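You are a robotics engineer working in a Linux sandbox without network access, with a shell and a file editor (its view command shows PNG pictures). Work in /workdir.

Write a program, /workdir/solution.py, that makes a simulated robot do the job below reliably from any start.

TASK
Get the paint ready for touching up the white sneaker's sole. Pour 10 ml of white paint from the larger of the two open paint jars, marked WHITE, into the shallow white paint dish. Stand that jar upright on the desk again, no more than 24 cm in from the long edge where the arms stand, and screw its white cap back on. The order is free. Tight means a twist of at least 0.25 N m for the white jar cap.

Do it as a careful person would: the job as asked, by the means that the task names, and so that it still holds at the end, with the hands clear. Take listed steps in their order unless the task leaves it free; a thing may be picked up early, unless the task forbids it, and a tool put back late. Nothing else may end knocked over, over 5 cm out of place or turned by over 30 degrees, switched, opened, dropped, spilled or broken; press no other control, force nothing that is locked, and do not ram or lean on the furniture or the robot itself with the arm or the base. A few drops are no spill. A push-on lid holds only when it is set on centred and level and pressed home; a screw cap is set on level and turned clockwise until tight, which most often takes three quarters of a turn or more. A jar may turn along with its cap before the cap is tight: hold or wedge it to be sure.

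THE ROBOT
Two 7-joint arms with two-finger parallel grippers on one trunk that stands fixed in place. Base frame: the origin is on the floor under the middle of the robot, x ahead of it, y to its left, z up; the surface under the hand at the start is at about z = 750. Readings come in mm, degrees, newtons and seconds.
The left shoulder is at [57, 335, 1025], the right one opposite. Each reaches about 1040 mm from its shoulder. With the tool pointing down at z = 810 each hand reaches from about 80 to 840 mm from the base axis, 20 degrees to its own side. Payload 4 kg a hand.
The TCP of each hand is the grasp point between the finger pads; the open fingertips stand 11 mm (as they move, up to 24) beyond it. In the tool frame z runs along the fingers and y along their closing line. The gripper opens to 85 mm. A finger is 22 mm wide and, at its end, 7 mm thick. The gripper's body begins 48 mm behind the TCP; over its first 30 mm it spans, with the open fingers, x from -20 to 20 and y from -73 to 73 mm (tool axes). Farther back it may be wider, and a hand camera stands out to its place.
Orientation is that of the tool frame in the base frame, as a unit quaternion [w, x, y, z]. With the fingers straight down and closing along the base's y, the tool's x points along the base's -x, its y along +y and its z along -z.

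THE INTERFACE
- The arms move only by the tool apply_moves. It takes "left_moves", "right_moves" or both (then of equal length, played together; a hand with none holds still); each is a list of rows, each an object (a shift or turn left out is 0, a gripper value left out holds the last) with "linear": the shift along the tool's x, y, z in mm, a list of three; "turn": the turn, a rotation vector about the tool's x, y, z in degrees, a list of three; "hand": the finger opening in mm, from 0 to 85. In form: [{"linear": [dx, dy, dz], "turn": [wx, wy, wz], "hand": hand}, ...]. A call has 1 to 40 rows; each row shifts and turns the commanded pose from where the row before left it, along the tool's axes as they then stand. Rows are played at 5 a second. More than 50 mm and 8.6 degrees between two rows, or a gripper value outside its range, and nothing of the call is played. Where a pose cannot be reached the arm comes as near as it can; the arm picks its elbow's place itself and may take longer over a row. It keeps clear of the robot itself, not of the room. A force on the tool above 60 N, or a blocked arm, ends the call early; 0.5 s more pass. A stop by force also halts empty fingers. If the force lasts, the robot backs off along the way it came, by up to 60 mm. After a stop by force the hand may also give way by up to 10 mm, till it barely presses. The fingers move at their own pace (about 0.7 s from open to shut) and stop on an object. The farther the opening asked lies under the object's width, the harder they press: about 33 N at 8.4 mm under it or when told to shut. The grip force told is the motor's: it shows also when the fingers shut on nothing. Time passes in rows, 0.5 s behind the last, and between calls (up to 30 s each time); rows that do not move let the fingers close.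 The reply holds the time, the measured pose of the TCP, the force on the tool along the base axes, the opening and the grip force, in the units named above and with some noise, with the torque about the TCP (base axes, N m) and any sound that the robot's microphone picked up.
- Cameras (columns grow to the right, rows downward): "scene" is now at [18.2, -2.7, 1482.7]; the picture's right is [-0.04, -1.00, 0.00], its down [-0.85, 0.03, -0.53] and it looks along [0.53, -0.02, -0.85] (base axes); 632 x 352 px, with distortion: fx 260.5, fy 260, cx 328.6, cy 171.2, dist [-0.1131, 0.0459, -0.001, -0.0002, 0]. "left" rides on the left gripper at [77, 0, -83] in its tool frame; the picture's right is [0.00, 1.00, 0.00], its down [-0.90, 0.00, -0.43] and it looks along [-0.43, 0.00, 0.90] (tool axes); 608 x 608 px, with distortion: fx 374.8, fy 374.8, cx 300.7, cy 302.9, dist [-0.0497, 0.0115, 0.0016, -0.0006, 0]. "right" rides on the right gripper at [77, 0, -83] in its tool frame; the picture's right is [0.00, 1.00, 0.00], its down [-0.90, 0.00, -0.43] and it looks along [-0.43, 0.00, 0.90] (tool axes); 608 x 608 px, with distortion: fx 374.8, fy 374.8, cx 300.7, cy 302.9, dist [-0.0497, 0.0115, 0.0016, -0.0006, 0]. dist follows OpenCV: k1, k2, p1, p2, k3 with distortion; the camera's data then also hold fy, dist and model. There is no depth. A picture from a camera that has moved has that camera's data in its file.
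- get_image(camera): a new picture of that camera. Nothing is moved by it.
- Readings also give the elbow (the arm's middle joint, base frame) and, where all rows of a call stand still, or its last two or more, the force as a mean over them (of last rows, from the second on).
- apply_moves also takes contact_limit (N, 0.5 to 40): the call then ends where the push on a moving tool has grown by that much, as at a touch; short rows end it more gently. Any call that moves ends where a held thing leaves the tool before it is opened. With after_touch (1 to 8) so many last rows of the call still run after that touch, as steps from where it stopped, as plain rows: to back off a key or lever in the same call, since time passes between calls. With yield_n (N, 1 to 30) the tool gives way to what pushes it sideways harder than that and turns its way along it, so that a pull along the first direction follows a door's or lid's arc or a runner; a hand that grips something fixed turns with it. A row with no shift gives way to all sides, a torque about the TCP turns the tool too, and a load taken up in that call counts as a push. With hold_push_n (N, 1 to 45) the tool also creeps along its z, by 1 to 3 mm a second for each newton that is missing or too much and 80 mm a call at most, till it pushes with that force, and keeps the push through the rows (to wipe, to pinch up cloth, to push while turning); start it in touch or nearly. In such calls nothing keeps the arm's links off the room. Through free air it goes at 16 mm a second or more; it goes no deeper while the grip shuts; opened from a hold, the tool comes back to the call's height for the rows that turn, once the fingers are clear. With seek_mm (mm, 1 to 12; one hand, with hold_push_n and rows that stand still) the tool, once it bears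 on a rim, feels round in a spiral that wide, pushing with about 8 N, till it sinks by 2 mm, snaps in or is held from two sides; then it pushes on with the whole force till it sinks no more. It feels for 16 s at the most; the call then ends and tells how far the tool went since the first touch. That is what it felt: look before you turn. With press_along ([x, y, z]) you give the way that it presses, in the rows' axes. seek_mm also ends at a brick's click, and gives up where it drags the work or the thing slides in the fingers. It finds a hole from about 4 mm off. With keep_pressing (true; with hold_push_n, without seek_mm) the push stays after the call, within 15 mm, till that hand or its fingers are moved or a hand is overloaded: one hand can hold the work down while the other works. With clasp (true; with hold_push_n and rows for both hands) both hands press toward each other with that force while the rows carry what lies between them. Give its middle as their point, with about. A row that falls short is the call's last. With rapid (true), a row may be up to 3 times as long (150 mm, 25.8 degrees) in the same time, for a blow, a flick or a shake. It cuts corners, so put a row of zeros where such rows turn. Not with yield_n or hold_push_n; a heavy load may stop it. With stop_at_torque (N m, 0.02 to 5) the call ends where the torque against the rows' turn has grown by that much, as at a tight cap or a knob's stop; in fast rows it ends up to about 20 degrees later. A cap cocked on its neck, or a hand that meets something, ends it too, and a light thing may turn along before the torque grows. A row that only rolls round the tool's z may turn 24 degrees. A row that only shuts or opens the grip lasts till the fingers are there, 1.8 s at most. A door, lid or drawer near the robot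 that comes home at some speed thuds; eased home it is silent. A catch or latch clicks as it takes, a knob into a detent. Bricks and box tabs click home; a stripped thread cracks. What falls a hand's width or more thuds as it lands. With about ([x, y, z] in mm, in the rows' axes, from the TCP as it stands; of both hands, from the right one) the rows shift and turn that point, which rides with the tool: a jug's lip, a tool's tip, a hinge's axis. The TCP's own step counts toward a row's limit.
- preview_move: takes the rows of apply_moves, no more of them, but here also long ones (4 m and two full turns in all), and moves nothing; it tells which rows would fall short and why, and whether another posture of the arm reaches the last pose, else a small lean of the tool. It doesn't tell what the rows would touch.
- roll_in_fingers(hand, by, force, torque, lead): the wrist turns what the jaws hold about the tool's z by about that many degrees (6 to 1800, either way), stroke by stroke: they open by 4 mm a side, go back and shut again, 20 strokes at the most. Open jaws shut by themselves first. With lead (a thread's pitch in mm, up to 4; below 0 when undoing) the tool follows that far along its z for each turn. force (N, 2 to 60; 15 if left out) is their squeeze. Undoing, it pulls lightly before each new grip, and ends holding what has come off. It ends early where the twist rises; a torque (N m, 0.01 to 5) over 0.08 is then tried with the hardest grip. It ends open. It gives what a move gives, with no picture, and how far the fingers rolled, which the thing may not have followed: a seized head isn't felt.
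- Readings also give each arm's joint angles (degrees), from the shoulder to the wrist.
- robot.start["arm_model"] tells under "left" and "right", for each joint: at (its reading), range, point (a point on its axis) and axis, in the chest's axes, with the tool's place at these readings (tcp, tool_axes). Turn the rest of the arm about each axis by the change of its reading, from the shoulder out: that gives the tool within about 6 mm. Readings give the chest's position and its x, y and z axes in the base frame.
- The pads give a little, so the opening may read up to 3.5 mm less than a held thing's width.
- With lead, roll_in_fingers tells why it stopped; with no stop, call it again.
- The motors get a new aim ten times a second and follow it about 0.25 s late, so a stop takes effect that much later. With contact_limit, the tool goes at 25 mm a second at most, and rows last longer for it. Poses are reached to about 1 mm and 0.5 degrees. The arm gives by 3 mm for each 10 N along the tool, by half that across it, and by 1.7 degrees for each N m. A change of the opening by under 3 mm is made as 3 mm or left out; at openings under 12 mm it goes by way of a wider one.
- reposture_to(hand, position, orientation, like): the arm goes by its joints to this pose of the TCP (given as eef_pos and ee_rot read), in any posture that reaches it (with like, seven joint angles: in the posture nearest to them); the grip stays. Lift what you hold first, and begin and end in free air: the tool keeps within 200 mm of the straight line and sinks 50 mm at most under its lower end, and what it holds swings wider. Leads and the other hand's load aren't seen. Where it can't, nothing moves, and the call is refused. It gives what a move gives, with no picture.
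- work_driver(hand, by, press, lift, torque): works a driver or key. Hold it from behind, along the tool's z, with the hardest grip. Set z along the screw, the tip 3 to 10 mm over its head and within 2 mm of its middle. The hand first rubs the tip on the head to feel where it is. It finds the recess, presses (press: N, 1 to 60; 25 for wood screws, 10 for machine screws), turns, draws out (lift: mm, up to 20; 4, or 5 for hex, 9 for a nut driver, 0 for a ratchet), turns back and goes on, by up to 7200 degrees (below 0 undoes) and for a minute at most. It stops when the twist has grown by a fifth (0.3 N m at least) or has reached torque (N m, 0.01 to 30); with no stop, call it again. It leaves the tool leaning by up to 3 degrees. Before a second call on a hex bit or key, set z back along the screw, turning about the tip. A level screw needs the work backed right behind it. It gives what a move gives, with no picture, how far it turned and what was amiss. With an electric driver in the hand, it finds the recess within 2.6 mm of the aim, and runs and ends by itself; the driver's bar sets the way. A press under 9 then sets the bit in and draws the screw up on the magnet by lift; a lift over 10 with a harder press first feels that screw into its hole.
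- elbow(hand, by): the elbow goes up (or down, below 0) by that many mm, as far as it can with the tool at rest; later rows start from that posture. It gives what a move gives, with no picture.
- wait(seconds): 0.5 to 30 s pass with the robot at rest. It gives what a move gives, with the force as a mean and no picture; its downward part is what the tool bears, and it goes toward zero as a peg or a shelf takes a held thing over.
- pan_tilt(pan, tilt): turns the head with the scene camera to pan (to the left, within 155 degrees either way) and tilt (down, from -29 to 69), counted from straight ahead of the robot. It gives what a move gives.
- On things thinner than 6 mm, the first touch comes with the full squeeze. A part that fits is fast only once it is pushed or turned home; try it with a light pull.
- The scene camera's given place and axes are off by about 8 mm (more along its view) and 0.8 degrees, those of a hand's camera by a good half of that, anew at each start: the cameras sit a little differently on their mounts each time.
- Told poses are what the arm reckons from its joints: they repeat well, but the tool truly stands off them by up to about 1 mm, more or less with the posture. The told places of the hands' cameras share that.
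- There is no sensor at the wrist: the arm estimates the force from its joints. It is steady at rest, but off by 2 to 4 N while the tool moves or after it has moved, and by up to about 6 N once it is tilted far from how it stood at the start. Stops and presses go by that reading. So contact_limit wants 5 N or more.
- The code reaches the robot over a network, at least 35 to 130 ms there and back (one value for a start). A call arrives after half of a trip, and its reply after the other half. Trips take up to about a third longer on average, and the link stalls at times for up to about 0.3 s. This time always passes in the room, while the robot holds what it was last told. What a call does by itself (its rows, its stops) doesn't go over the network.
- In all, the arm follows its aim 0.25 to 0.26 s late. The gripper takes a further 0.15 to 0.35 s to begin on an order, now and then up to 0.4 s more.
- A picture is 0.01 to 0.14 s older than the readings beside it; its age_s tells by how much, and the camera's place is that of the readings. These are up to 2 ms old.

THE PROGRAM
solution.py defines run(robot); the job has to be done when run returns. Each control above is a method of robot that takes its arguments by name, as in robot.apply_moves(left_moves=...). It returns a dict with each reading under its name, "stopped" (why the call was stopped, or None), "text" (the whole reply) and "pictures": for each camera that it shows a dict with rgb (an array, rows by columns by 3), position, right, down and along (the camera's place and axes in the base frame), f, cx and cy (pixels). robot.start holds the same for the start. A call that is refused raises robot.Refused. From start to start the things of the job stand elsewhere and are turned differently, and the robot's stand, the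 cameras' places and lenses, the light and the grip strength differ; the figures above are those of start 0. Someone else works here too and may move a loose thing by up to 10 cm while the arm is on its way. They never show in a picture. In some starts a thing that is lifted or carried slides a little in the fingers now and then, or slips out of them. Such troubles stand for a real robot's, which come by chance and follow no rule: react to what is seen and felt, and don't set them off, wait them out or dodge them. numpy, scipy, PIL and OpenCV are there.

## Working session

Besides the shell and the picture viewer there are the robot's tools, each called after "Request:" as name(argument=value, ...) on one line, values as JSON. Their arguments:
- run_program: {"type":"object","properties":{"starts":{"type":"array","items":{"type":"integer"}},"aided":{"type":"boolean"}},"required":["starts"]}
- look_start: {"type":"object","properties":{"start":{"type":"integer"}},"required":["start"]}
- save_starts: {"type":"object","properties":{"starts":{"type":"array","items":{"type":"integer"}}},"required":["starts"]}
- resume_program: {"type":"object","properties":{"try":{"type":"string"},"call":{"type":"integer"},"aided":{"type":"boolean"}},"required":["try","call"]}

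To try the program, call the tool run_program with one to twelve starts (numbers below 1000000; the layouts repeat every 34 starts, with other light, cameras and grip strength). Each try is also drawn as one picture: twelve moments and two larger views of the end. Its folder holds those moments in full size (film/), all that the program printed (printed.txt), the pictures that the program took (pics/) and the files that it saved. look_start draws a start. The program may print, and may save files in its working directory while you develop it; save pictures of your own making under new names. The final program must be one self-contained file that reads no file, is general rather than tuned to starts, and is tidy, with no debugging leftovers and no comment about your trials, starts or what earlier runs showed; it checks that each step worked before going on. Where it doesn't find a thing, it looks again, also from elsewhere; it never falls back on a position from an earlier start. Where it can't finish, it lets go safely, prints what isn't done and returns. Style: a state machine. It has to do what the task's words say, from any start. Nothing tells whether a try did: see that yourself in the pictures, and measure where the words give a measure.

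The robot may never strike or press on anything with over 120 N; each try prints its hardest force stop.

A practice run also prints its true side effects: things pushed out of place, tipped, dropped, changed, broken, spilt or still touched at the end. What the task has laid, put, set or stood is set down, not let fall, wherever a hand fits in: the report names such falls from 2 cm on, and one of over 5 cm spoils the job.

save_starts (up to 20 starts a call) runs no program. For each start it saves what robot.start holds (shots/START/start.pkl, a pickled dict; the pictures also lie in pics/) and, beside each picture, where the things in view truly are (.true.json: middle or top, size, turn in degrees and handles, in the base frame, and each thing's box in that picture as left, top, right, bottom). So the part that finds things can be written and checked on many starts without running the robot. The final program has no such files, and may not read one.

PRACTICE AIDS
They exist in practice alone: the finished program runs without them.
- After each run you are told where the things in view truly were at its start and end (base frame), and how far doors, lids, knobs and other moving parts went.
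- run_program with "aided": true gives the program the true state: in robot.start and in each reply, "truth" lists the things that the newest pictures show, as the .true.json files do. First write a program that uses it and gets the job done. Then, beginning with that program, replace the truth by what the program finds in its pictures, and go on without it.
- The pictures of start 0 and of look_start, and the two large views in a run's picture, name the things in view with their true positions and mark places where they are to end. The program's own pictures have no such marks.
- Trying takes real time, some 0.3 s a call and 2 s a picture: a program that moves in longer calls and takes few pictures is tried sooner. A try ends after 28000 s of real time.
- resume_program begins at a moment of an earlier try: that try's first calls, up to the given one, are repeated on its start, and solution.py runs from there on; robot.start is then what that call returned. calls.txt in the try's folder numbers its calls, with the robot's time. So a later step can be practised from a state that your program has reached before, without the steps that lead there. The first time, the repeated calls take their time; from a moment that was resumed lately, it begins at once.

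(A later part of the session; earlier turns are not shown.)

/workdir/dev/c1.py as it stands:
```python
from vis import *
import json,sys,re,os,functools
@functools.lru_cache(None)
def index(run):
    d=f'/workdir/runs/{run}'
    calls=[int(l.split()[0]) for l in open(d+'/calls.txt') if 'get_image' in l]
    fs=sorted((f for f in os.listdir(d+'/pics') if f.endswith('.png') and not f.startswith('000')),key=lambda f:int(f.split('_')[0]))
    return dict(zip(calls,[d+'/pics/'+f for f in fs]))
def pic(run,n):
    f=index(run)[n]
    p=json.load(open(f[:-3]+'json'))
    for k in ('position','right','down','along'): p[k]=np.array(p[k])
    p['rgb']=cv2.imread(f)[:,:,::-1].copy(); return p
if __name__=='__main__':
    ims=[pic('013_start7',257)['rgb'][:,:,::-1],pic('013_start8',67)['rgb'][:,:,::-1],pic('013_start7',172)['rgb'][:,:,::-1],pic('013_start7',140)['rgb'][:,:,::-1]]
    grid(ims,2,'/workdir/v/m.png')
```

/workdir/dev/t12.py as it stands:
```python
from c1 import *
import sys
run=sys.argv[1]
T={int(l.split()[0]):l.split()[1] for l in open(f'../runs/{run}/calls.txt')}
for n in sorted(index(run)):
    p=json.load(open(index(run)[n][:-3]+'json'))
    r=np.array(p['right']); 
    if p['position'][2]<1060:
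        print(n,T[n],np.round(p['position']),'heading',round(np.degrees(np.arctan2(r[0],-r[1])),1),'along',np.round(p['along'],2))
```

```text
truly, parts that move: left desk drawer slides from 0 (shut) to 220 (open) mm: 0 at the start, 0 to 0 on the way, 0 at the end; middle desk drawer slides from 0 (shut) to 220 (open) mm: 0 at the start, 0 to 0 on the way, 0 at the end; right desk drawer slides from 0 (shut) to 220 (open) mm: 0 at the start, 0 to 0 on the way, 0 at the end; kitchen scale tare button slides from 0 (shut) to 2 (open) mm: -0 at the start, -0 to -0 on the way, -0 at the end; eyelets drawer slides from 0 (shut) to 120 (open) mm: 0 at the start, 0 to 0 on the way, 0 at the end; chalk drawer slides from 0 (shut) to 120 (open) mm: 0 at the start, 0 to 0 on the way, 0 at the end
Done: 12 g of paint are in the dish, and the jar is shut tight.

start 541: the program ran to its end; ended at 385 s after 263 calls; force stops 0; side effects: none; picture: runs/033_start541/film.png
truly, at the start (base frame, mm): white paint jar middle [400.0, 44.0, 771.0], turned 19.0 degrees; white paint dish middle [328.0, -164.0, 764.0], turned 107.0 degrees; bare desk edge top [330.0, -75.0, 750.0], turned 180.0 degrees; rinsing cup middle [496.0, -263.0, 793.0], turned 180.0 degrees; yellow jar cap middle [484.0, 146.0, 789.0], turned -90.0 degrees; black jar cap middle [486.0, 222.0, 789.0], turned -90.0 degrees; yellow paint brush middle [484.0, -419.0, 837.0], turned -178.0 degrees; red jar cap middle [547.0, 166.0, 789.0], turned -90.0 degrees; red paint brush middle [484.0, -432.0, 838.0], turned 179.0 degrees; wax dauber middle [492.0, -342.0, 785.0], turned 180.0 degrees; yellow paint jar middle [484.0, 146.0, 771.0], turned -90.0 degrees; black paint jar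 middle [486.0, 222.0, 771.0], turned -90.0 degrees; white jar cap middle [330.0, 130.0, 756.0], turned 180.0 degrees; red paint jar middle [547.0, 166.0, 771.0], turned -90.0 degrees; green jar cap middle [610.0, 178.0, 789.0], turned -90.0 degrees; brush pot middle [505.0, -425.0, 800.0], turned 180.0 degrees
truly, at the end (base frame, mm): white paint jar middle [274.0, 219.0, 771.0], turned -174.0 degrees; white paint dish middle [327.0, -165.0, 764.0], turned 106.0 degrees; bare desk edge top [330.0, -75.0, 750.0], turned 180.0 degrees; white jar cap middle [274.0, 219.0, 789.0], turned -87.0 degrees; black jar cap middle [486.0, 222.0, 789.0], turned -90.0 degrees; yellow jar cap middle [484.0, 146.0, 789.0], turned -90.0 degrees; black paint jar middle [486.0, 222.0, 771.0], turned -90.0 degrees; small spray bottle middle [530.0, 570.0, 862.0], turned -150.0 degrees; yellow paint jar middle [484.0, 146.0, 771.0], turned -90.0 degrees; red jar cap middle [547.0, 166.0, 789.0], turned -90.0 degrees; red paint jar middle [547.0, 166.0, 771.0], turned -90.0 degrees; sponge middle [520.0, 430.0, 766.0]; green jar cap middle [610.0, 178.0, 789.0], turned -90.0 degrees; green paint jar middle [610.0, 178.0, 771.0], turned -90.0 degrees; water bottle middle [530.0, 720.0, 856.0], turned 180.0 degrees; left desk drawer middle [309.0, 485.0, 633.0], slid to 0.0 (shut 0.0, open 220.0)
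truly, parts that move: left desk drawer slides from 0 (shut) to 220 (open) mm: 0 at the start, 0 to 0 on the way, 0 at the end; middle desk drawer slides from 0 (shut) to 220 (open) mm: 0 at the start, 0 to 0 on the way, 0 at the end; kitchen scale tare button slides from 0 (shut) to 2 (open) mm: -0 at the start, -0 to -0 on the way, -0 at the end; eyelets drawer slides from 0 (shut) to 120 (open) mm: 0 at the start, 0 to 0 on the way, 0 at the end
Done: 12 g of paint are in the dish, and the jar is shut tight.

start 543: the program ran to its end; ended at 352 s after 255 calls; force stops 0; side effects: none; picture: runs/033_start543/film.png
truly, at the start (base frame, mm): white paint jar middle [279.0, -71.0, 771.0], turned 156.0 degrees; white paint dish middle [284.0, -182.0, 764.0], turned 100.0 degrees; bare desk edge top [380.0, -25.0, 750.0], turned 180.0 degrees; yellow paint brush middle [534.0, -369.0, 837.0], turned -178.0 degrees; red paint brush middle [534.0, -382.0, 838.0], turned 179.0 degrees; rinsing cup middle [546.0, -213.0, 793.0], turned 180.0 degrees; wax dauber middle [542.0, -292.0, 785.0], turned 180.0 degrees; brush pot middle [555.0, -375.0, 800.0], turned 180.0 degrees; yellow jar cap middle [534.0, 196.0, 789.0], turned -90.0 degrees; white jar cap middle [380.0, 180.0, 756.0], turned 180.0 degrees; yellow paint jar middle [534.0, 196.0, 771.0], turned -90.0 degrees; black jar cap middle [536.0, 272.0, 789.0], turned -90.0 degrees; red jar cap middle [597.0, 216.0, 789.0], turned -90.0 degrees; open wax tin middle [640.0, -345.0, 760.0], turned 180.0 degrees; black paint jar middle [536.0, 272.0, 771.0], turned -90.0 degrees; red paint jar middle [597.0, 216.0, 771.0], turned -90.0 degrees
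truly, at the end (base frame, mm): white paint jar middle [367.0, 71.0, 771.0], turned 134.0 degrees; white paint dish middle [280.0, -183.0, 764.0], turned 100.0 degrees; bare desk edge top [380.0, -25.0, 750.0], turned 180.0 degrees; yellow jar cap middle [534.0, 196.0, 789.0], turned -90.0 degrees; white jar cap middle [367.0, 71.0, 789.0], turned -93.0 degrees; black jar cap middle [536.0, 272.0, 789.0], turned -90.0 degrees; yellow paint jar middle [534.0, 196.0, 771.0], turned -90.0 degrees; black paint jar middle [536.0, 272.0, 771.0], turned -90.0 degrees; red jar cap middle [597.0, 216.0, 789.0], turned -90.0 degrees; red paint jar middle [597.0, 216.0, 771.0], turned -90.0 degrees; small spray bottle middle [580.0, 620.0, 862.0], turned -150.0 degrees; green jar cap middle [660.0, 228.0, 789.0], turned -90.0 degrees; sponge middle [570.0, 480.0, 766.0]; green paint jar middle [660.0, 228.0, 771.0], turned -90.0 degrees; folded cleaning cloth middle [605.0, 60.0, 753.0], its own corners [[667.0, 130.0, 751.0], [660.0, 130.0, 753.0], [661.0, 126.0, 754.0], [665.0, 123.0, 756.0]], 27% lying open; left desk drawer middle [359.0, 535.0, 633.0], slid to 0.0 (shut 0.0, open 220.0)
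truly, parts that move: left desk drawer slides from 0 (shut) to 220 (open) mm: 0 at the start, 0 to 0 on the way, 0 at the end; middle desk drawer slides from 0 (shut) to 220 (open) mm: 0 at the start, 0 to 0 on the way, 0 at the end; right desk drawer slides from 0 (shut) to 220 (open) mm: 0 at the start, 0 to 0 on the way, 0 at the end; kitchen scale tare button slides from 0 (shut) to 2 (open) mm: -0 at the start, -0 to -0 on the way, -0 at the end; spare caps drawer slides from 0 (shut) to 120 (open) mm: 0 at the start, 0 to 0 on the way, 0 at the end; eyelets drawer slides from 0 (shut) to 120 (open) mm: 0 at the start, 0 to 0 on the way, 0 at the end; wedges drawer slides from 0 (shut) to 120 (open) mm: 0 at the start, 0 to 0 on the way, 0 at the end; chalk drawer slides from 0 (shut) to 120 (open) mm: 0 at the start, 0 to 0 on the way, 0 at the end
Done: 12 g of paint are in the dish, and the jar is shut tight.
```

```bash
cd /workdir/dev; python3 t12.py 033_start517 | cut -c1-48 | sed 's/  */ /g' | tr '\n' ';' | cut -c1-2000; echo; awk '$1>120 && $1<320{printf "%s:%s%s ", $1, $2, ($4=="get_image"?"P":($4=="reposture_to"?"R":""))}' ../runs/033_start517/calls.txt
```

```text
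15 21.3 [332. 104. 915.] heading -90.1 along [ 0;17 24.6 [410. 137. 914.] heading 0.3 along [-0.4;19 27.9 [332. 169. 915.] heading 89.7 along [-0.;41 60.6 [ 347. -341. 893.] heading -29.9 along ;43 61.4 [ 348. -342. 853.] heading -30.0 along ;71 101.7 [ 382. -421. 938.] heading 75.0 along ;78 115.4 [ 579. -761. 1045.] heading -90.0 along;80 118.0 [ 348. -733. 1042.] heading -90.0 along;82 119.4 [ 347. -576. 1043.] heading -89.9 along;84 120.8 [ 349. -422. 1043.] heading -89.6 along;86 122.3 [ 348. -270. 1043.] heading -90.3 along;88 124.5 [ 348. -116. 1043.] heading -89.9 along;90 125.9 [ 346. 40. 1042.] heading -89.9 along;92 127.3 [ 344. 186. 1044.] heading -89.9 along;94 135.0 [ 283. -355. 934.] heading 120.1 along;96 135.9 [ 281. -356. 895.] heading 120.1 along;124 177.6 [ 384. -186. 906.] heading -59.9 alon;128 180.8 [ 381. -185. 881.] heading -60.3 alon;161 230.1 [ 336. -786. 904.] heading -104.7 alo;165 232.4 [ 333. -785. 881.] heading -105.1 alo;171 241.7 [ 583. -754. 936.] heading -99.9 alon;173 244.3 [ 575. -783. 936.] heading -100.0 alo;175 246.1 [ 576. -781. 939.] heading -100.0 alo;177 247.9 [ 577. -778. 941.] heading -100.0 alo;179 249.7 [ 577. -775. 943.] heading -100.0 alo;181 251.5 [ 578. -772. 946.] heading -100.0 alo;183 253.5 [ 575. -784. 936.] heading -100.0 alo;185 256.2 [ 577. -769. 948.] heading -100.0 alo;187 258.0 [ 580. -760. 950.] heading -100.0 alo;189 259.9 [ 581. -754. 953.] heading -100.1 alo;191 261.6 [ 582. -745. 956.] heading -99.7 alon;193 263.5 [ 584. -739. 956.] heading -100.1 alo;195 265.3 [ 584. -738. 956.] heading -99.6 alon;197 267.1 [ 583. -738. 956.] heading -100.1 alo;199 268.9 [ 583. -738. 957.] heading -100.1 alo;201 271.0 [ 584. -738. 956.] heading -100.1 alo;203 272.8 [ 585. -730. 958.] heading -99.7 alon;205 274.6 [ 585.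 -730. 958.] heading -99.7 alon;207 276.4 [ 586. -727. 958.] heading -100.1 alo;209 278.2 [ 586. -726. 957.] heading -100.1 alo;211 280.0 [ 586. -726. 958.] heading -100.1 alo;213 281.8 [ 586. -725. 9

121:173.7 122:173.8P 123:177.5 124:177.6P 125:178.6 126:180.1 127:180.8 128:180.8P 129:183.2 130:185.1 131:186.2 132:191.2 133:192.3 134:194.7 135:196.5 136:197.7 137:198.4 138:199.7 139:200.8 140:201.9 141:202.0P 142:206.1 143:208.1R 144:212.0 145:212.0P 146:214.4 147:214.5P 148:216.6 149:216.6P 150:218.0 151:218.0P 152:219.4 153:219.4P 154:220.8 155:220.8P 156:222.2 157:222.2P 158:223.8 159:223.8P 160:230.0 161:230.1P 162:230.8 163:231.6 164:232.3 165:232.4P 166:234.7 167:236.6 168:237.7 169:238.7 170:241.7 171:241.7P 172:244.2 173:244.3P 174:246.0 175:246.1P 176:247.8 177:247.9P 178:249.6 179:249.7P 180:251.4 181:251.5P 182:253.4 183:253.5P 184:256.2 185:256.2P 186:258.0 187:258.0P 188:259.8 189:259.9P 190:261.6 191:261.6P 192:263.4 193:263.5P 194:265.3 195:265.3P 196:267.1 197:267.1P 198:268.9 199:268.9P 200:270.9 201:271.0P 202:272.7 203:272.8P 204:274.6 205:274.6P 206:276.4 207:276.4P 208:278.1 209:278.2P 210:280.0 211:280.0P 212:281.8 213:281.8P 214:283.6 215:283.6P 216:285.4 217:285.4P 218:287.2 219:287.2P 220:289.0 221:289.2P 222:290.9 223:291.1P 224:294.1 225:295.2 226:298.0 227:300.4 228:301.6 229:302.7 230:303.4 231:304.6 232:305.7 233:306.8 234:306.9P 235:312.0 236:313.6R 237:317.4 238:317.4P 239:319.1 240:319.1P 241:321.2 242:321.3P 243:322.8 244:322.8P 245:324.2 246:324.2P 247:325.6 248:325.6P 249:327.0 250:327.0P 251:328.4 252:328.4P 253:335.8 254:335.9P 255:336.6 256:336.7P 257:339.1 258:340.9 259:342.1 260:343.0 261:344.1 262:345.4 263:346.5 264:347.6 265:348.4 266:349.7 267:350.6 268:351.9 269:351.9P 270:357.2 271:359.0R 272:362.0 273:362.0P 274:363.8 275:363.9P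 276:365.4 277:365.4P 278:366.8 279:366.8P 280:368.9 281:369.0P 282:370.4 283:370.4P 284:371.7 285:371.8P 286:373.3 287:373.4P 288:380.6 289:380.6P 290:381.4 291:382.1 292:382.9 293:382.9P 294:385.3 295:387.3 296:388.4 297:389.4 298:391.4 299:392.5 300:393.9 301:395.0 302:395.7 303:397.0 304:397.1P 305:402.3 306:403.9R 307:407.0 308:407.0P 309:408.8 310:408.9P 311:410.4 312:410.4P 313:412.5 314:412.6P 315:413.9 316:413.9P 317:415.3 318:415.3P 319:416.7 
```

View /workdir/runs/033_start517/film.png

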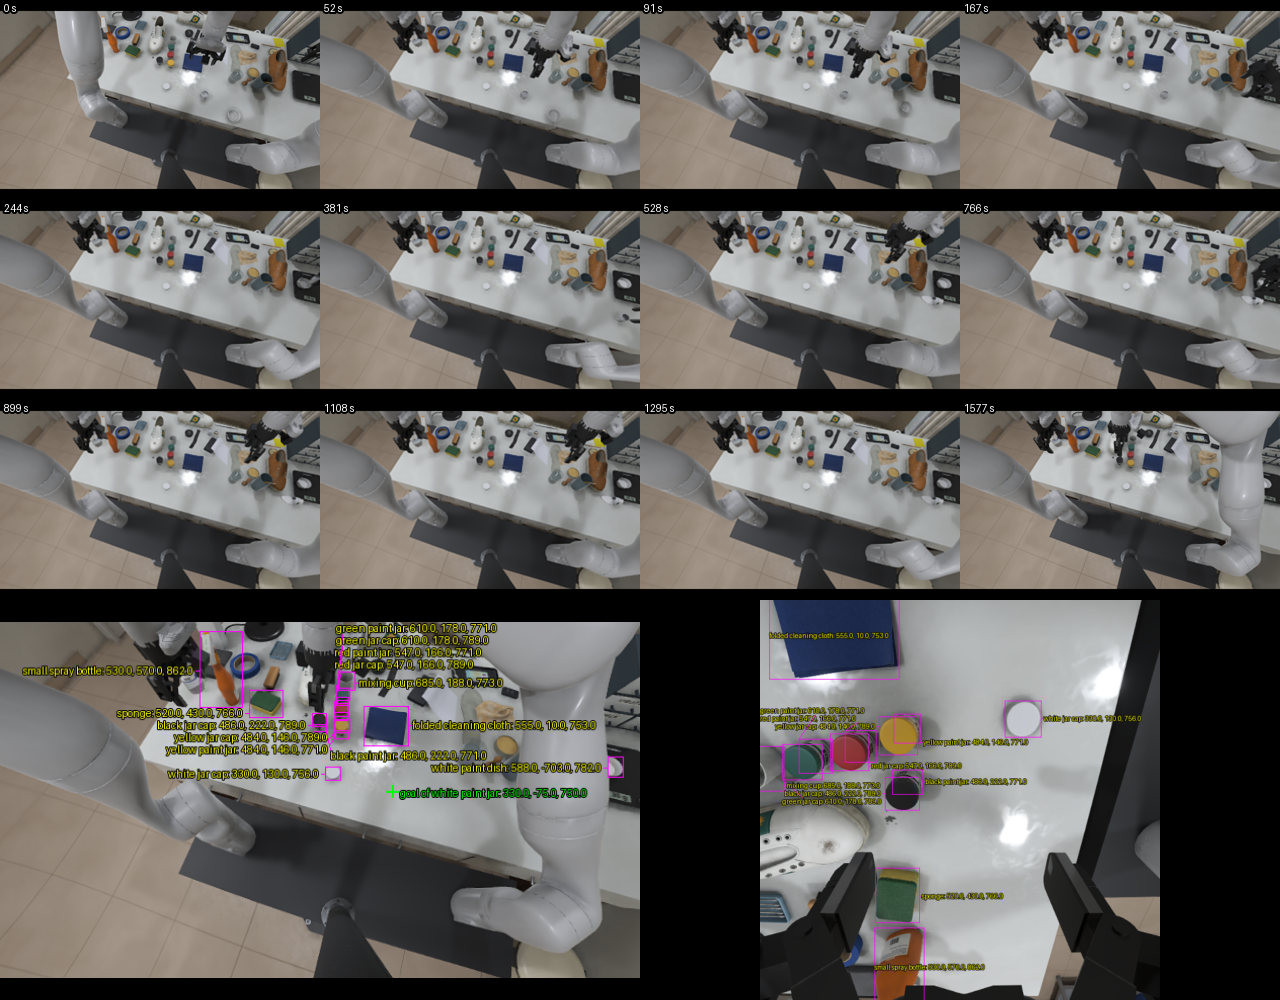

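```bash
cd /workdir && wc -l src/*.py && cat src/10_head.py src/20_motion.py
```

```text
   59 src/10_head.py
  325 src/20_motion.py
  179 src/30_vision.py
   93 src/35_display.py
  543 src/40_job.py
 1199 total
"""Pour 10 ml of white paint into the dish, stand the jar on the desk and cap it.

The dish is put on the kitchen scale, the paint is measured by the weight on the
scale's display, and the dish goes back to its place. The right hand does the
looking, carrying, pouring and screwing; the left hand holds the jar while the
cap is turned.

Lengths are in mm, angles in degrees, places in the robot's base frame.
"""
import collections
import enum
import functools
import itertools
from typing import NamedTuple

import cv2
import numpy as np
from scipy import ndimage, optimize, sparse
from scipy.sparse.csgraph import dijkstra
from scipy.spatial.transform import Rotation

UP = np.array([0.0, 0.0, 1.0])
DESK = 750.0            # height of the desk top
STRIP = 240.0           # depth of the bare strip along the desk's near edge
CLUTTER = 180.0         # how tall the things behind the strip may be
TRAVEL = DESK + 200.0   # an empty hand crosses the desk at this height
SCALE = DESK + 18.0     # height of the scale's platform
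LIFT = 18.0             # things are carried this far above what they stand on
SPAN = 705.0            # the wrist stays this near to the shoulder
DOSE = 12.5             # grams in 10 ml of acrylic paint


class Kind(NamedTuple):
    """A round white thing, and how it is seen and held."""
    name: str
    radius: float
    height: float
    edges: tuple    # (radius, weight) of the brightness steps seen on its top
    ridge: float    # how much a thin bright rim between these steps counts
    score: float    # least match with edges and rim, when seen from afar
    opening: float  # finger opening on the way to it
    tips: float     # height of the shut fingertips over its foot
    pitches: tuple  # tool pitches at which it may be held, the best first

    @property
    def rim(self):
        """Radius of the rim's middle."""
        return np.mean([radius for radius, _ in self.edges])


JAR = Kind('jar', 21.0, 42.0, ((18.0, 0.7), (20.0, -0.3)), 0.7, 0.5, 64.0, 6.0, (105,))
DISH = Kind('dish', 36.0, 29.0, ((33.6, 0.5), (35.8, -0.5)), 0.4, 0.55, 85.0, 7.0,
            (90, 80, 100, 70, 110))
CAP = Kind('cap', 22.0, 12.0, ((21.4, -1.0),), 0.0, 0.65, 64.0, 6.5, (90,))
LID = CAP._replace(name='cap on the jar', height=46.0, tips=40.5)


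class Trouble(Exception):
    """A step did not work."""


# ---------------------------------------------------------------- moving

def toward(heading):
    """Level unit vector(s) of a heading, counted from the base's x."""
    angle = np.radians(heading)
    return np.stack([np.cos(angle), np.sin(angle), 0.0 * angle], -1)


def tool_axes(heading, pitch):
    """Tool frame(s), as columns, with the fingers `pitch` below `heading`."""
    ahead, angle = toward(heading), np.radians(pitch)
    along = ahead * np.cos(angle) - UP * np.sin(angle)
    front = ahead * np.sin(angle) + UP * np.cos(angle)
    return np.stack([front, np.cross(along, front), along], -1)


def nearest_turn(angle, near):
    """`angle`, give or take full turns, as near as can be to `near`."""
    return near + (angle - near + 180.0) % 360.0 - 180.0


def apart(a, b):
    """Level distance between points."""
    return np.linalg.norm((np.asarray(a) - b)[..., :2], axis=-1)


def tip_reach(opening):
    """How far the fingertips stand beyond the TCP."""
    return np.interp(opening, (0, 41, 52, 62, 70, 85), (24.5, 22.4, 20.7, 18.5, 16.3, 11))


class Pose(NamedTuple):
    """A tool pose whose closing line is level. Headings are not wrapped."""
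    at: np.ndarray
    heading: float
    pitch: float

    @property
    def axes(self):
        return tool_axes(self.heading, self.pitch)

    def shifted(self, by):
        return self._replace(at=self.at + by)

    def at_height(self, z):
        return self.shifted((z - self.at[2]) * UP)

    def bringing(self, point, place):
        """This orientation, with the tool-frame `point` at `place`."""
        return self._replace(at=place - self.axes @ point)


class Rig:
    """The robot and its newest readings."""

    def __init__(self, robot):
        self.robot = robot
        self.readings = robot.start

    def call(self, control, **arguments):
        try:
            self.readings = getattr(self.robot, control)(**arguments)
        except self.robot.Refused as refusal:
            raise Trouble(f'{control} was refused: {refusal}') from refusal
        return self.readings['stopped']

    def picture(self, camera):
        return self.robot.get_image(camera=camera)['pictures'][camera]


class Arm:
    """One arm, moved through poses."""

    def __init__(self, rig, side):
        self.rig, self.side = rig, side
        model = rig.robot.start['arm_model'][side]
        joints = np.array(model['point'])[[1, 3, 5]]
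        self.shoulder = joints[0] + rig.readings['chest position']
        links = np.diff(np.vstack([joints, model['tcp']]), axis=0)
        self.upper, self.fore, self.hand = np.linalg.norm(links, axis=1)
        self.watched = self.width = None

    def read(self, name):
        return np.array(self.rig.readings[f'{self.side}_{name}'], float)

    @property
    def opening(self):
        return float(self.read('gripper_width'))

    @property
    def axes(self):
        return Rotation.from_quat(np.roll(self.read('ee_rot'), -1)).as_matrix()

    @property
    def pose(self):
        _, closing, along = self.axes.T
        at = self.read('eef_pos')
        roll = self.read('joint angles')[6] * (1.0 if self.side == 'right' else -1.0)
        heading = self.unwound(np.degrees(np.arctan2(closing[0], -closing[1])), at, roll)
        return Pose(at, heading, np.degrees(np.arctan2(-along[2], along @ toward(heading))))

    def unwound(self, heading, at, roll=10.0):
        """`heading`, counted as the wrist reaches it from `roll` without passing its stop."""
        out = at - self.shoulder
        return nearest_turn(heading, np.degrees(np.arctan2(out[1], out[0])) + roll)

    def play(self, rows, **options):
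        """Play rows. The fingers stay put on a held thing unless it moves between them."""
        stopped = self.rig.call('apply_moves', **{f'{self.side}_moves': rows}, **options)
        if self.watched and abs(self.opening - self.width) > 0.45:
            raise Trouble(f'the {self.watched.name} slipped in the fingers')
        return stopped

    def rows(self, poses, step, turn, opening):
        """Rows that lead from the measured pose through `poses`, at an even pace."""
        way = np.array([[*pose.at, pose.heading, pose.pitch] for pose in (self.pose, *poses)])
        legs = np.diff(way, axis=0)
        lengths = np.maximum(np.linalg.norm(legs[:, :3], axis=1) / step,
                             np.linalg.norm(legs[:, 3:], axis=1) / turn)
        marks = np.r_[0.0, np.cumsum(lengths + 1e-6)]
        at, axes, rows = way[0, :3], self.axes, []
        for mark in np.linspace(0.0, marks[-1], int(np.ceil(marks[-1])) + 1)[1:]:
            *place, heading, pitch = (np.interp(mark, marks, column) for column in way.T)
            aim = tool_axes(heading, pitch)
            row = {'linear': (axes.T @ (place - at)).tolist(),
                   'turn': Rotation.from_matrix(axes.T @ aim).as_rotvec(degrees=True).tolist()}
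            if opening is not None:
                row['hand'] = opening
            rows.append(row)
            at, axes = np.array(place), aim
        return rows

    def push(self, *poses, step=45.0, turn=8.0, opening=None, still=0, **options):
        """Move through `poses`; tell why the robot stopped early, if it did."""
        rows = self.rows(poses, step, turn, opening) + [{}] * still
        for part in np.array_split(rows, -(-len(rows) // 36)):
            stopped = self.play(list(part), **options)
            if stopped:
                return stopped
        return None

    def move(self, *poses, **pace):
        """Move through `poses` in free air, and check the arrival."""
        stopped = self.push(*poses, **pace)
        goal, now = poses[-1], self.pose
        miss = np.linalg.norm(goal.at - now.at)
        twist = Rotation.from_matrix(goal.axes.T @ self.axes).magnitude()
        if stopped or miss > 12.0 or np.degrees(twist) > 4.0:
            raise Trouble(f'the {self.side} hand did not arrive ({stopped or "out of reach"})')

    def settle(self, goal, within=0.6):
        """Take out what is left of the error at `goal`."""
        for _ in range(2):
            twist = np.degrees(Rotation.from_matrix(goal.axes.T @ self.axes).magnitude())
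            if np.linalg.norm(goal.at - self.pose.at) <= within and twist <= 0.5:
                return
            self.move(goal)

    def within_reach(self, pose):
        """`pose`, drawn toward the shoulder if the arm would have to stretch for it."""
        wrist = pose.at - self.hand * pose.axes[:, 2] - self.shoulder
        most = np.sqrt(SPAN ** 2 - wrist[2] ** 2)
        return pose.shifted(wrist * (1.0, 1.0, 0.0) * min(0.0, most / apart(wrist, 0.0) - 1.0))

    def above(self, pose):
        """The pose over `pose` from which an empty hand can cross the desk."""
        high = pose.at_height(max(TRAVEL, pose.at[2]))
        return self.within_reach(high._replace(pitch=min(pose.pitch, 90.0)))

    def travel(self, goal, **pace):
        """Go to `goal` over the top of everything on the desk."""
        here = self.pose
        goal = goal._replace(heading=self.unwound(goal.heading, goal.at))
        if apart(here.at, goal.at) < 25.0 and abs(here.heading - goal.heading) < 10.0:
            self.move(goal, **pace)
        else:
            self.move(self.above(here), self.above(goal), goal, **pace)

    def reposture(self, goal, like):
        turn = Rotation.from_matrix(goal.axes).as_quat()
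        self.rig.call('reposture_to', hand=self.side, position=goal.at.tolist(),
                      orientation=np.roll(turn, 1).tolist(), like=list(like))

    def pause(self, rows):
        self.play([{}] * rows)

    def grasp(self, kind):
        """Shut the fingers on `kind`, and check that they have it."""
        self.play([{'hand': 0.0}])
        if not self.has(kind):
            raise Trouble(f'the {self.side} fingers did not shut on the {kind.name}')

    def watch(self, kind):
        """From now on, check after each move that `kind` sits in the fingers as it does."""
        self.watched, self.width = kind, self.opening

    def open(self, opening):
        self.watch(None)
        self.play([{'hand': opening}])

    def has(self, kind):
        """Whether the fingers squeeze something as wide as `kind`."""
        return -5.0 < self.opening - 2 * kind.radius < 3.0 and self.read('grasp_force') > 8.0


# ---------------------------------------------------------------- planning

class Planner:
    """Chooses grips and low carrying routes that suit the arm and touch nothing."""

    def __init__(self, arm, edge):
        self.arm, self.edge = arm, edge
        self.lane = np.inf      # y of the free lane that leads to the scale

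    @staticmethod
    def hand_spheres(opening):
        """Spheres (x, y, z, radius) in the tool frame that enclose the hand."""
        half = opening / 2
        side = [(half + 3, tip_reach(opening) - 9, 12), (half + 8, -8, 14),
                (half + 20, -32, 16), (57, -66, 17)]
        fingers = [(0, sign * y, z, radius) for y, z, radius in side for sign in (-1, 1)]
        body = [(0, 0, -100, 42), (-54, 0, -105, 24), (-10, 0, -145, 55), (0, 0, -200, 48),
                (85, 0, -100, 24)]
        return np.array(fingers + body, float)

    def strain(self, at, axes):
        """How near the arm is to its stops and to a stretched wrist."""
        arm = self.arm
        reach = at - arm.hand * axes[..., 2] - arm.shoulder
        span = np.linalg.norm(reach, axis=-1, keepdims=True)
        out = reach / span
        aside = np.cross(out, UP)
        aside /= np.linalg.norm(aside, axis=-1, keepdims=True)
        along = (arm.upper ** 2 - arm.fore ** 2 + span ** 2) / (2 * span)
        bow = np.sqrt(np.maximum(arm.upper ** 2 - along ** 2, 0.0))
        elbow = along * out + bow * (0.99 * np.cross(aside, out) + 0.14 * aside)
        x, y, z = np.einsum('...ij,...i->j...', axes, reach - elbow)
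        roll = np.degrees(np.abs(np.arctan2(y, x)))
        bend = np.degrees(np.arctan2(np.hypot(x, y), z))
        return (np.maximum(0.0, 285.0 - span[..., 0]) ** 2 / 40.0
                + np.maximum(0.0, span[..., 0] + 20.0 - SPAN) ** 2 / 20.0
                + np.maximum(0.0, roll - 135.0) ** 2 / 15.0
                + np.maximum(25.0 - bend, np.maximum(0.0, bend - 100.0)) ** 2 / 10.0)

    def cost(self, at, heading, pitch, spheres, things):
        """Cost of tool pose(s); `things` are (kind, top centre) to keep off."""
        axes = tool_axes(heading, pitch)
        centres = at[..., None, :] + np.einsum('...ij,kj->...ki', axes, spheres[:, :3])
        radii = spheres[:, 3]
        height = centres[..., 2] - radii - DESK
        # Tall things behind the strip may lean out over it.
        over = centres[..., 0] + radii - (self.edge + STRIP + 8.0 - 0.25 * height)
        free = (height > CLUTTER) | (np.abs(centres[..., 1] - self.lane) + radii < 140.0)
        cost = np.where(free, 0.0, np.maximum(over, 0.0)).max(-1)
        for kind, top in things:
            gap = np.hypot(np.maximum(apart(centres, top) - kind.radius, 0.0),
                           np.maximum(centres[..., 2] - top[2], 0.0)) - radii
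            cost = cost + np.maximum(0.0, 22.0 - gap.min(-1)) ** 2 / 4.0
        return cost + self.strain(at, axes)

    def grips(self, kind, top, things, pitch):
        """(cost, pose) of each way round to hold `kind` at `top`."""
        spheres = self.hand_spheres(kind.opening)
        poses = [grip_pose(kind, top, self.arm.unwound(heading, top), pitch)
                 for heading in range(0, 360, 15)]
        return [(self.cost(*pose, spheres, things), pose) for pose in poses]

    def grip_for(self, kind, top, things, heading):
        """The best pose for holding `kind` at `top`, turned little from `heading`."""
        return min(self.grips(kind, top, things, kind.pitches[0]),
                   key=lambda grip: grip[0] + 0.03 * abs(grip[1].heading - heading))[1]

    def transfer(self, kind, top, place, things, turn=None):
        """The best poses for taking `kind` at `top` and leaving it at `place`, after `turn`."""
        choices = []
        for rank, pitch in enumerate(kind.pitches):
            ends = (self.grips(kind, end, things, pitch) for end in (top, place))
            for (taking, take), (leaving, leave) in itertools.product(*ends):
                turned = leave.heading - take.heading
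                cost = taking + leaving + 3.0 * rank + 0.03 * abs(turned)
                if turn is not None:
                    cost += min(abs(nearest_turn(turned - turn, 0.0)), 25.0) ** 2 / 40.0
                choices.append((cost, take, leave))
        return min(choices, key=lambda choice: choice[0])[1:]

    def route(self, start, goal, kind, things):
        """Poses that carry `kind` level along the strip, at the height of `start`."""
        ends = np.array([[*pose.at[:2], pose.heading] for pose in (start, goal)])
        spacing = np.array([20.0, 25.0, 15.0])
        low = [self.edge + 30.0, ends[:, 1].min() - 100.0, -195.0]
        high = [self.edge + STRIP + 11.0, ends[:, 1].max() + 150.0, 255.0]
        grid = np.stack(np.meshgrid(*map(np.arange, low, high, spacing), indexing='ij'), -1)
        load = [(0.0, 0.0, tip_reach(2 * kind.radius) - kind.radius / 2, kind.radius + 4)]
        spheres = np.vstack([self.hand_spheres(2 * kind.radius), load])
        nodes = grid.reshape(-1, 3)
        at = np.c_[nodes[:, :2], np.full(len(nodes), start.at[2])]
        cost = self.cost(at, nodes[:, 2], start.pitch, spheres, things)
        index = np.arange(len(nodes)).reshape(grid.shape[:3])
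        links = []
        for step in itertools.product((-1, 0, 1), repeat=3):
            if step > (0, 0, 0):
                a, b = (index[tuple(slice(max(0, way * s), n + min(0, way * s))
                                    for s, n in zip(step, index.shape))].ravel()
                        for way in (-1, 1))
                length = np.linalg.norm(step * spacing * (1.0, 1.0, 2.0))
                links.append((length * (1.0 + (cost[a] + cost[b]) / 8.0), a, b))
        weights, a, b = map(np.concatenate, zip(*links))
        first, last = (np.linalg.norm((nodes - end) / spacing, axis=1).argmin() for end in ends)
        graph = sparse.coo_matrix((weights, (a, b)), shape=(len(nodes),) * 2)
        _, before = dijkstra(graph, directed=False, indices=last, return_predecessors=True)
        path = [first]
        while path[-1] != last:
            path.append(before[path[-1]])
        way = np.vstack([ends[:1], nodes[path[1:-1]], ends[1:]])
        way[1:-1] = (way[:-2] + 2 * way[1:-1] + way[2:]) / 4
        return [Pose(np.array([x, y, start.at[2]]), heading, start.pitch)
                for x, y, heading in way]


def grip_pose(kind, top, heading, pitch):
    """The pose in which the fingers shut on `kind`, whose top centre is at `top`."""
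    height = kind.tips + tip_reach(2 * kind.radius) * np.sin(np.radians(pitch))
    return Pose(top + (height - kind.height) * UP, heading, pitch)
```

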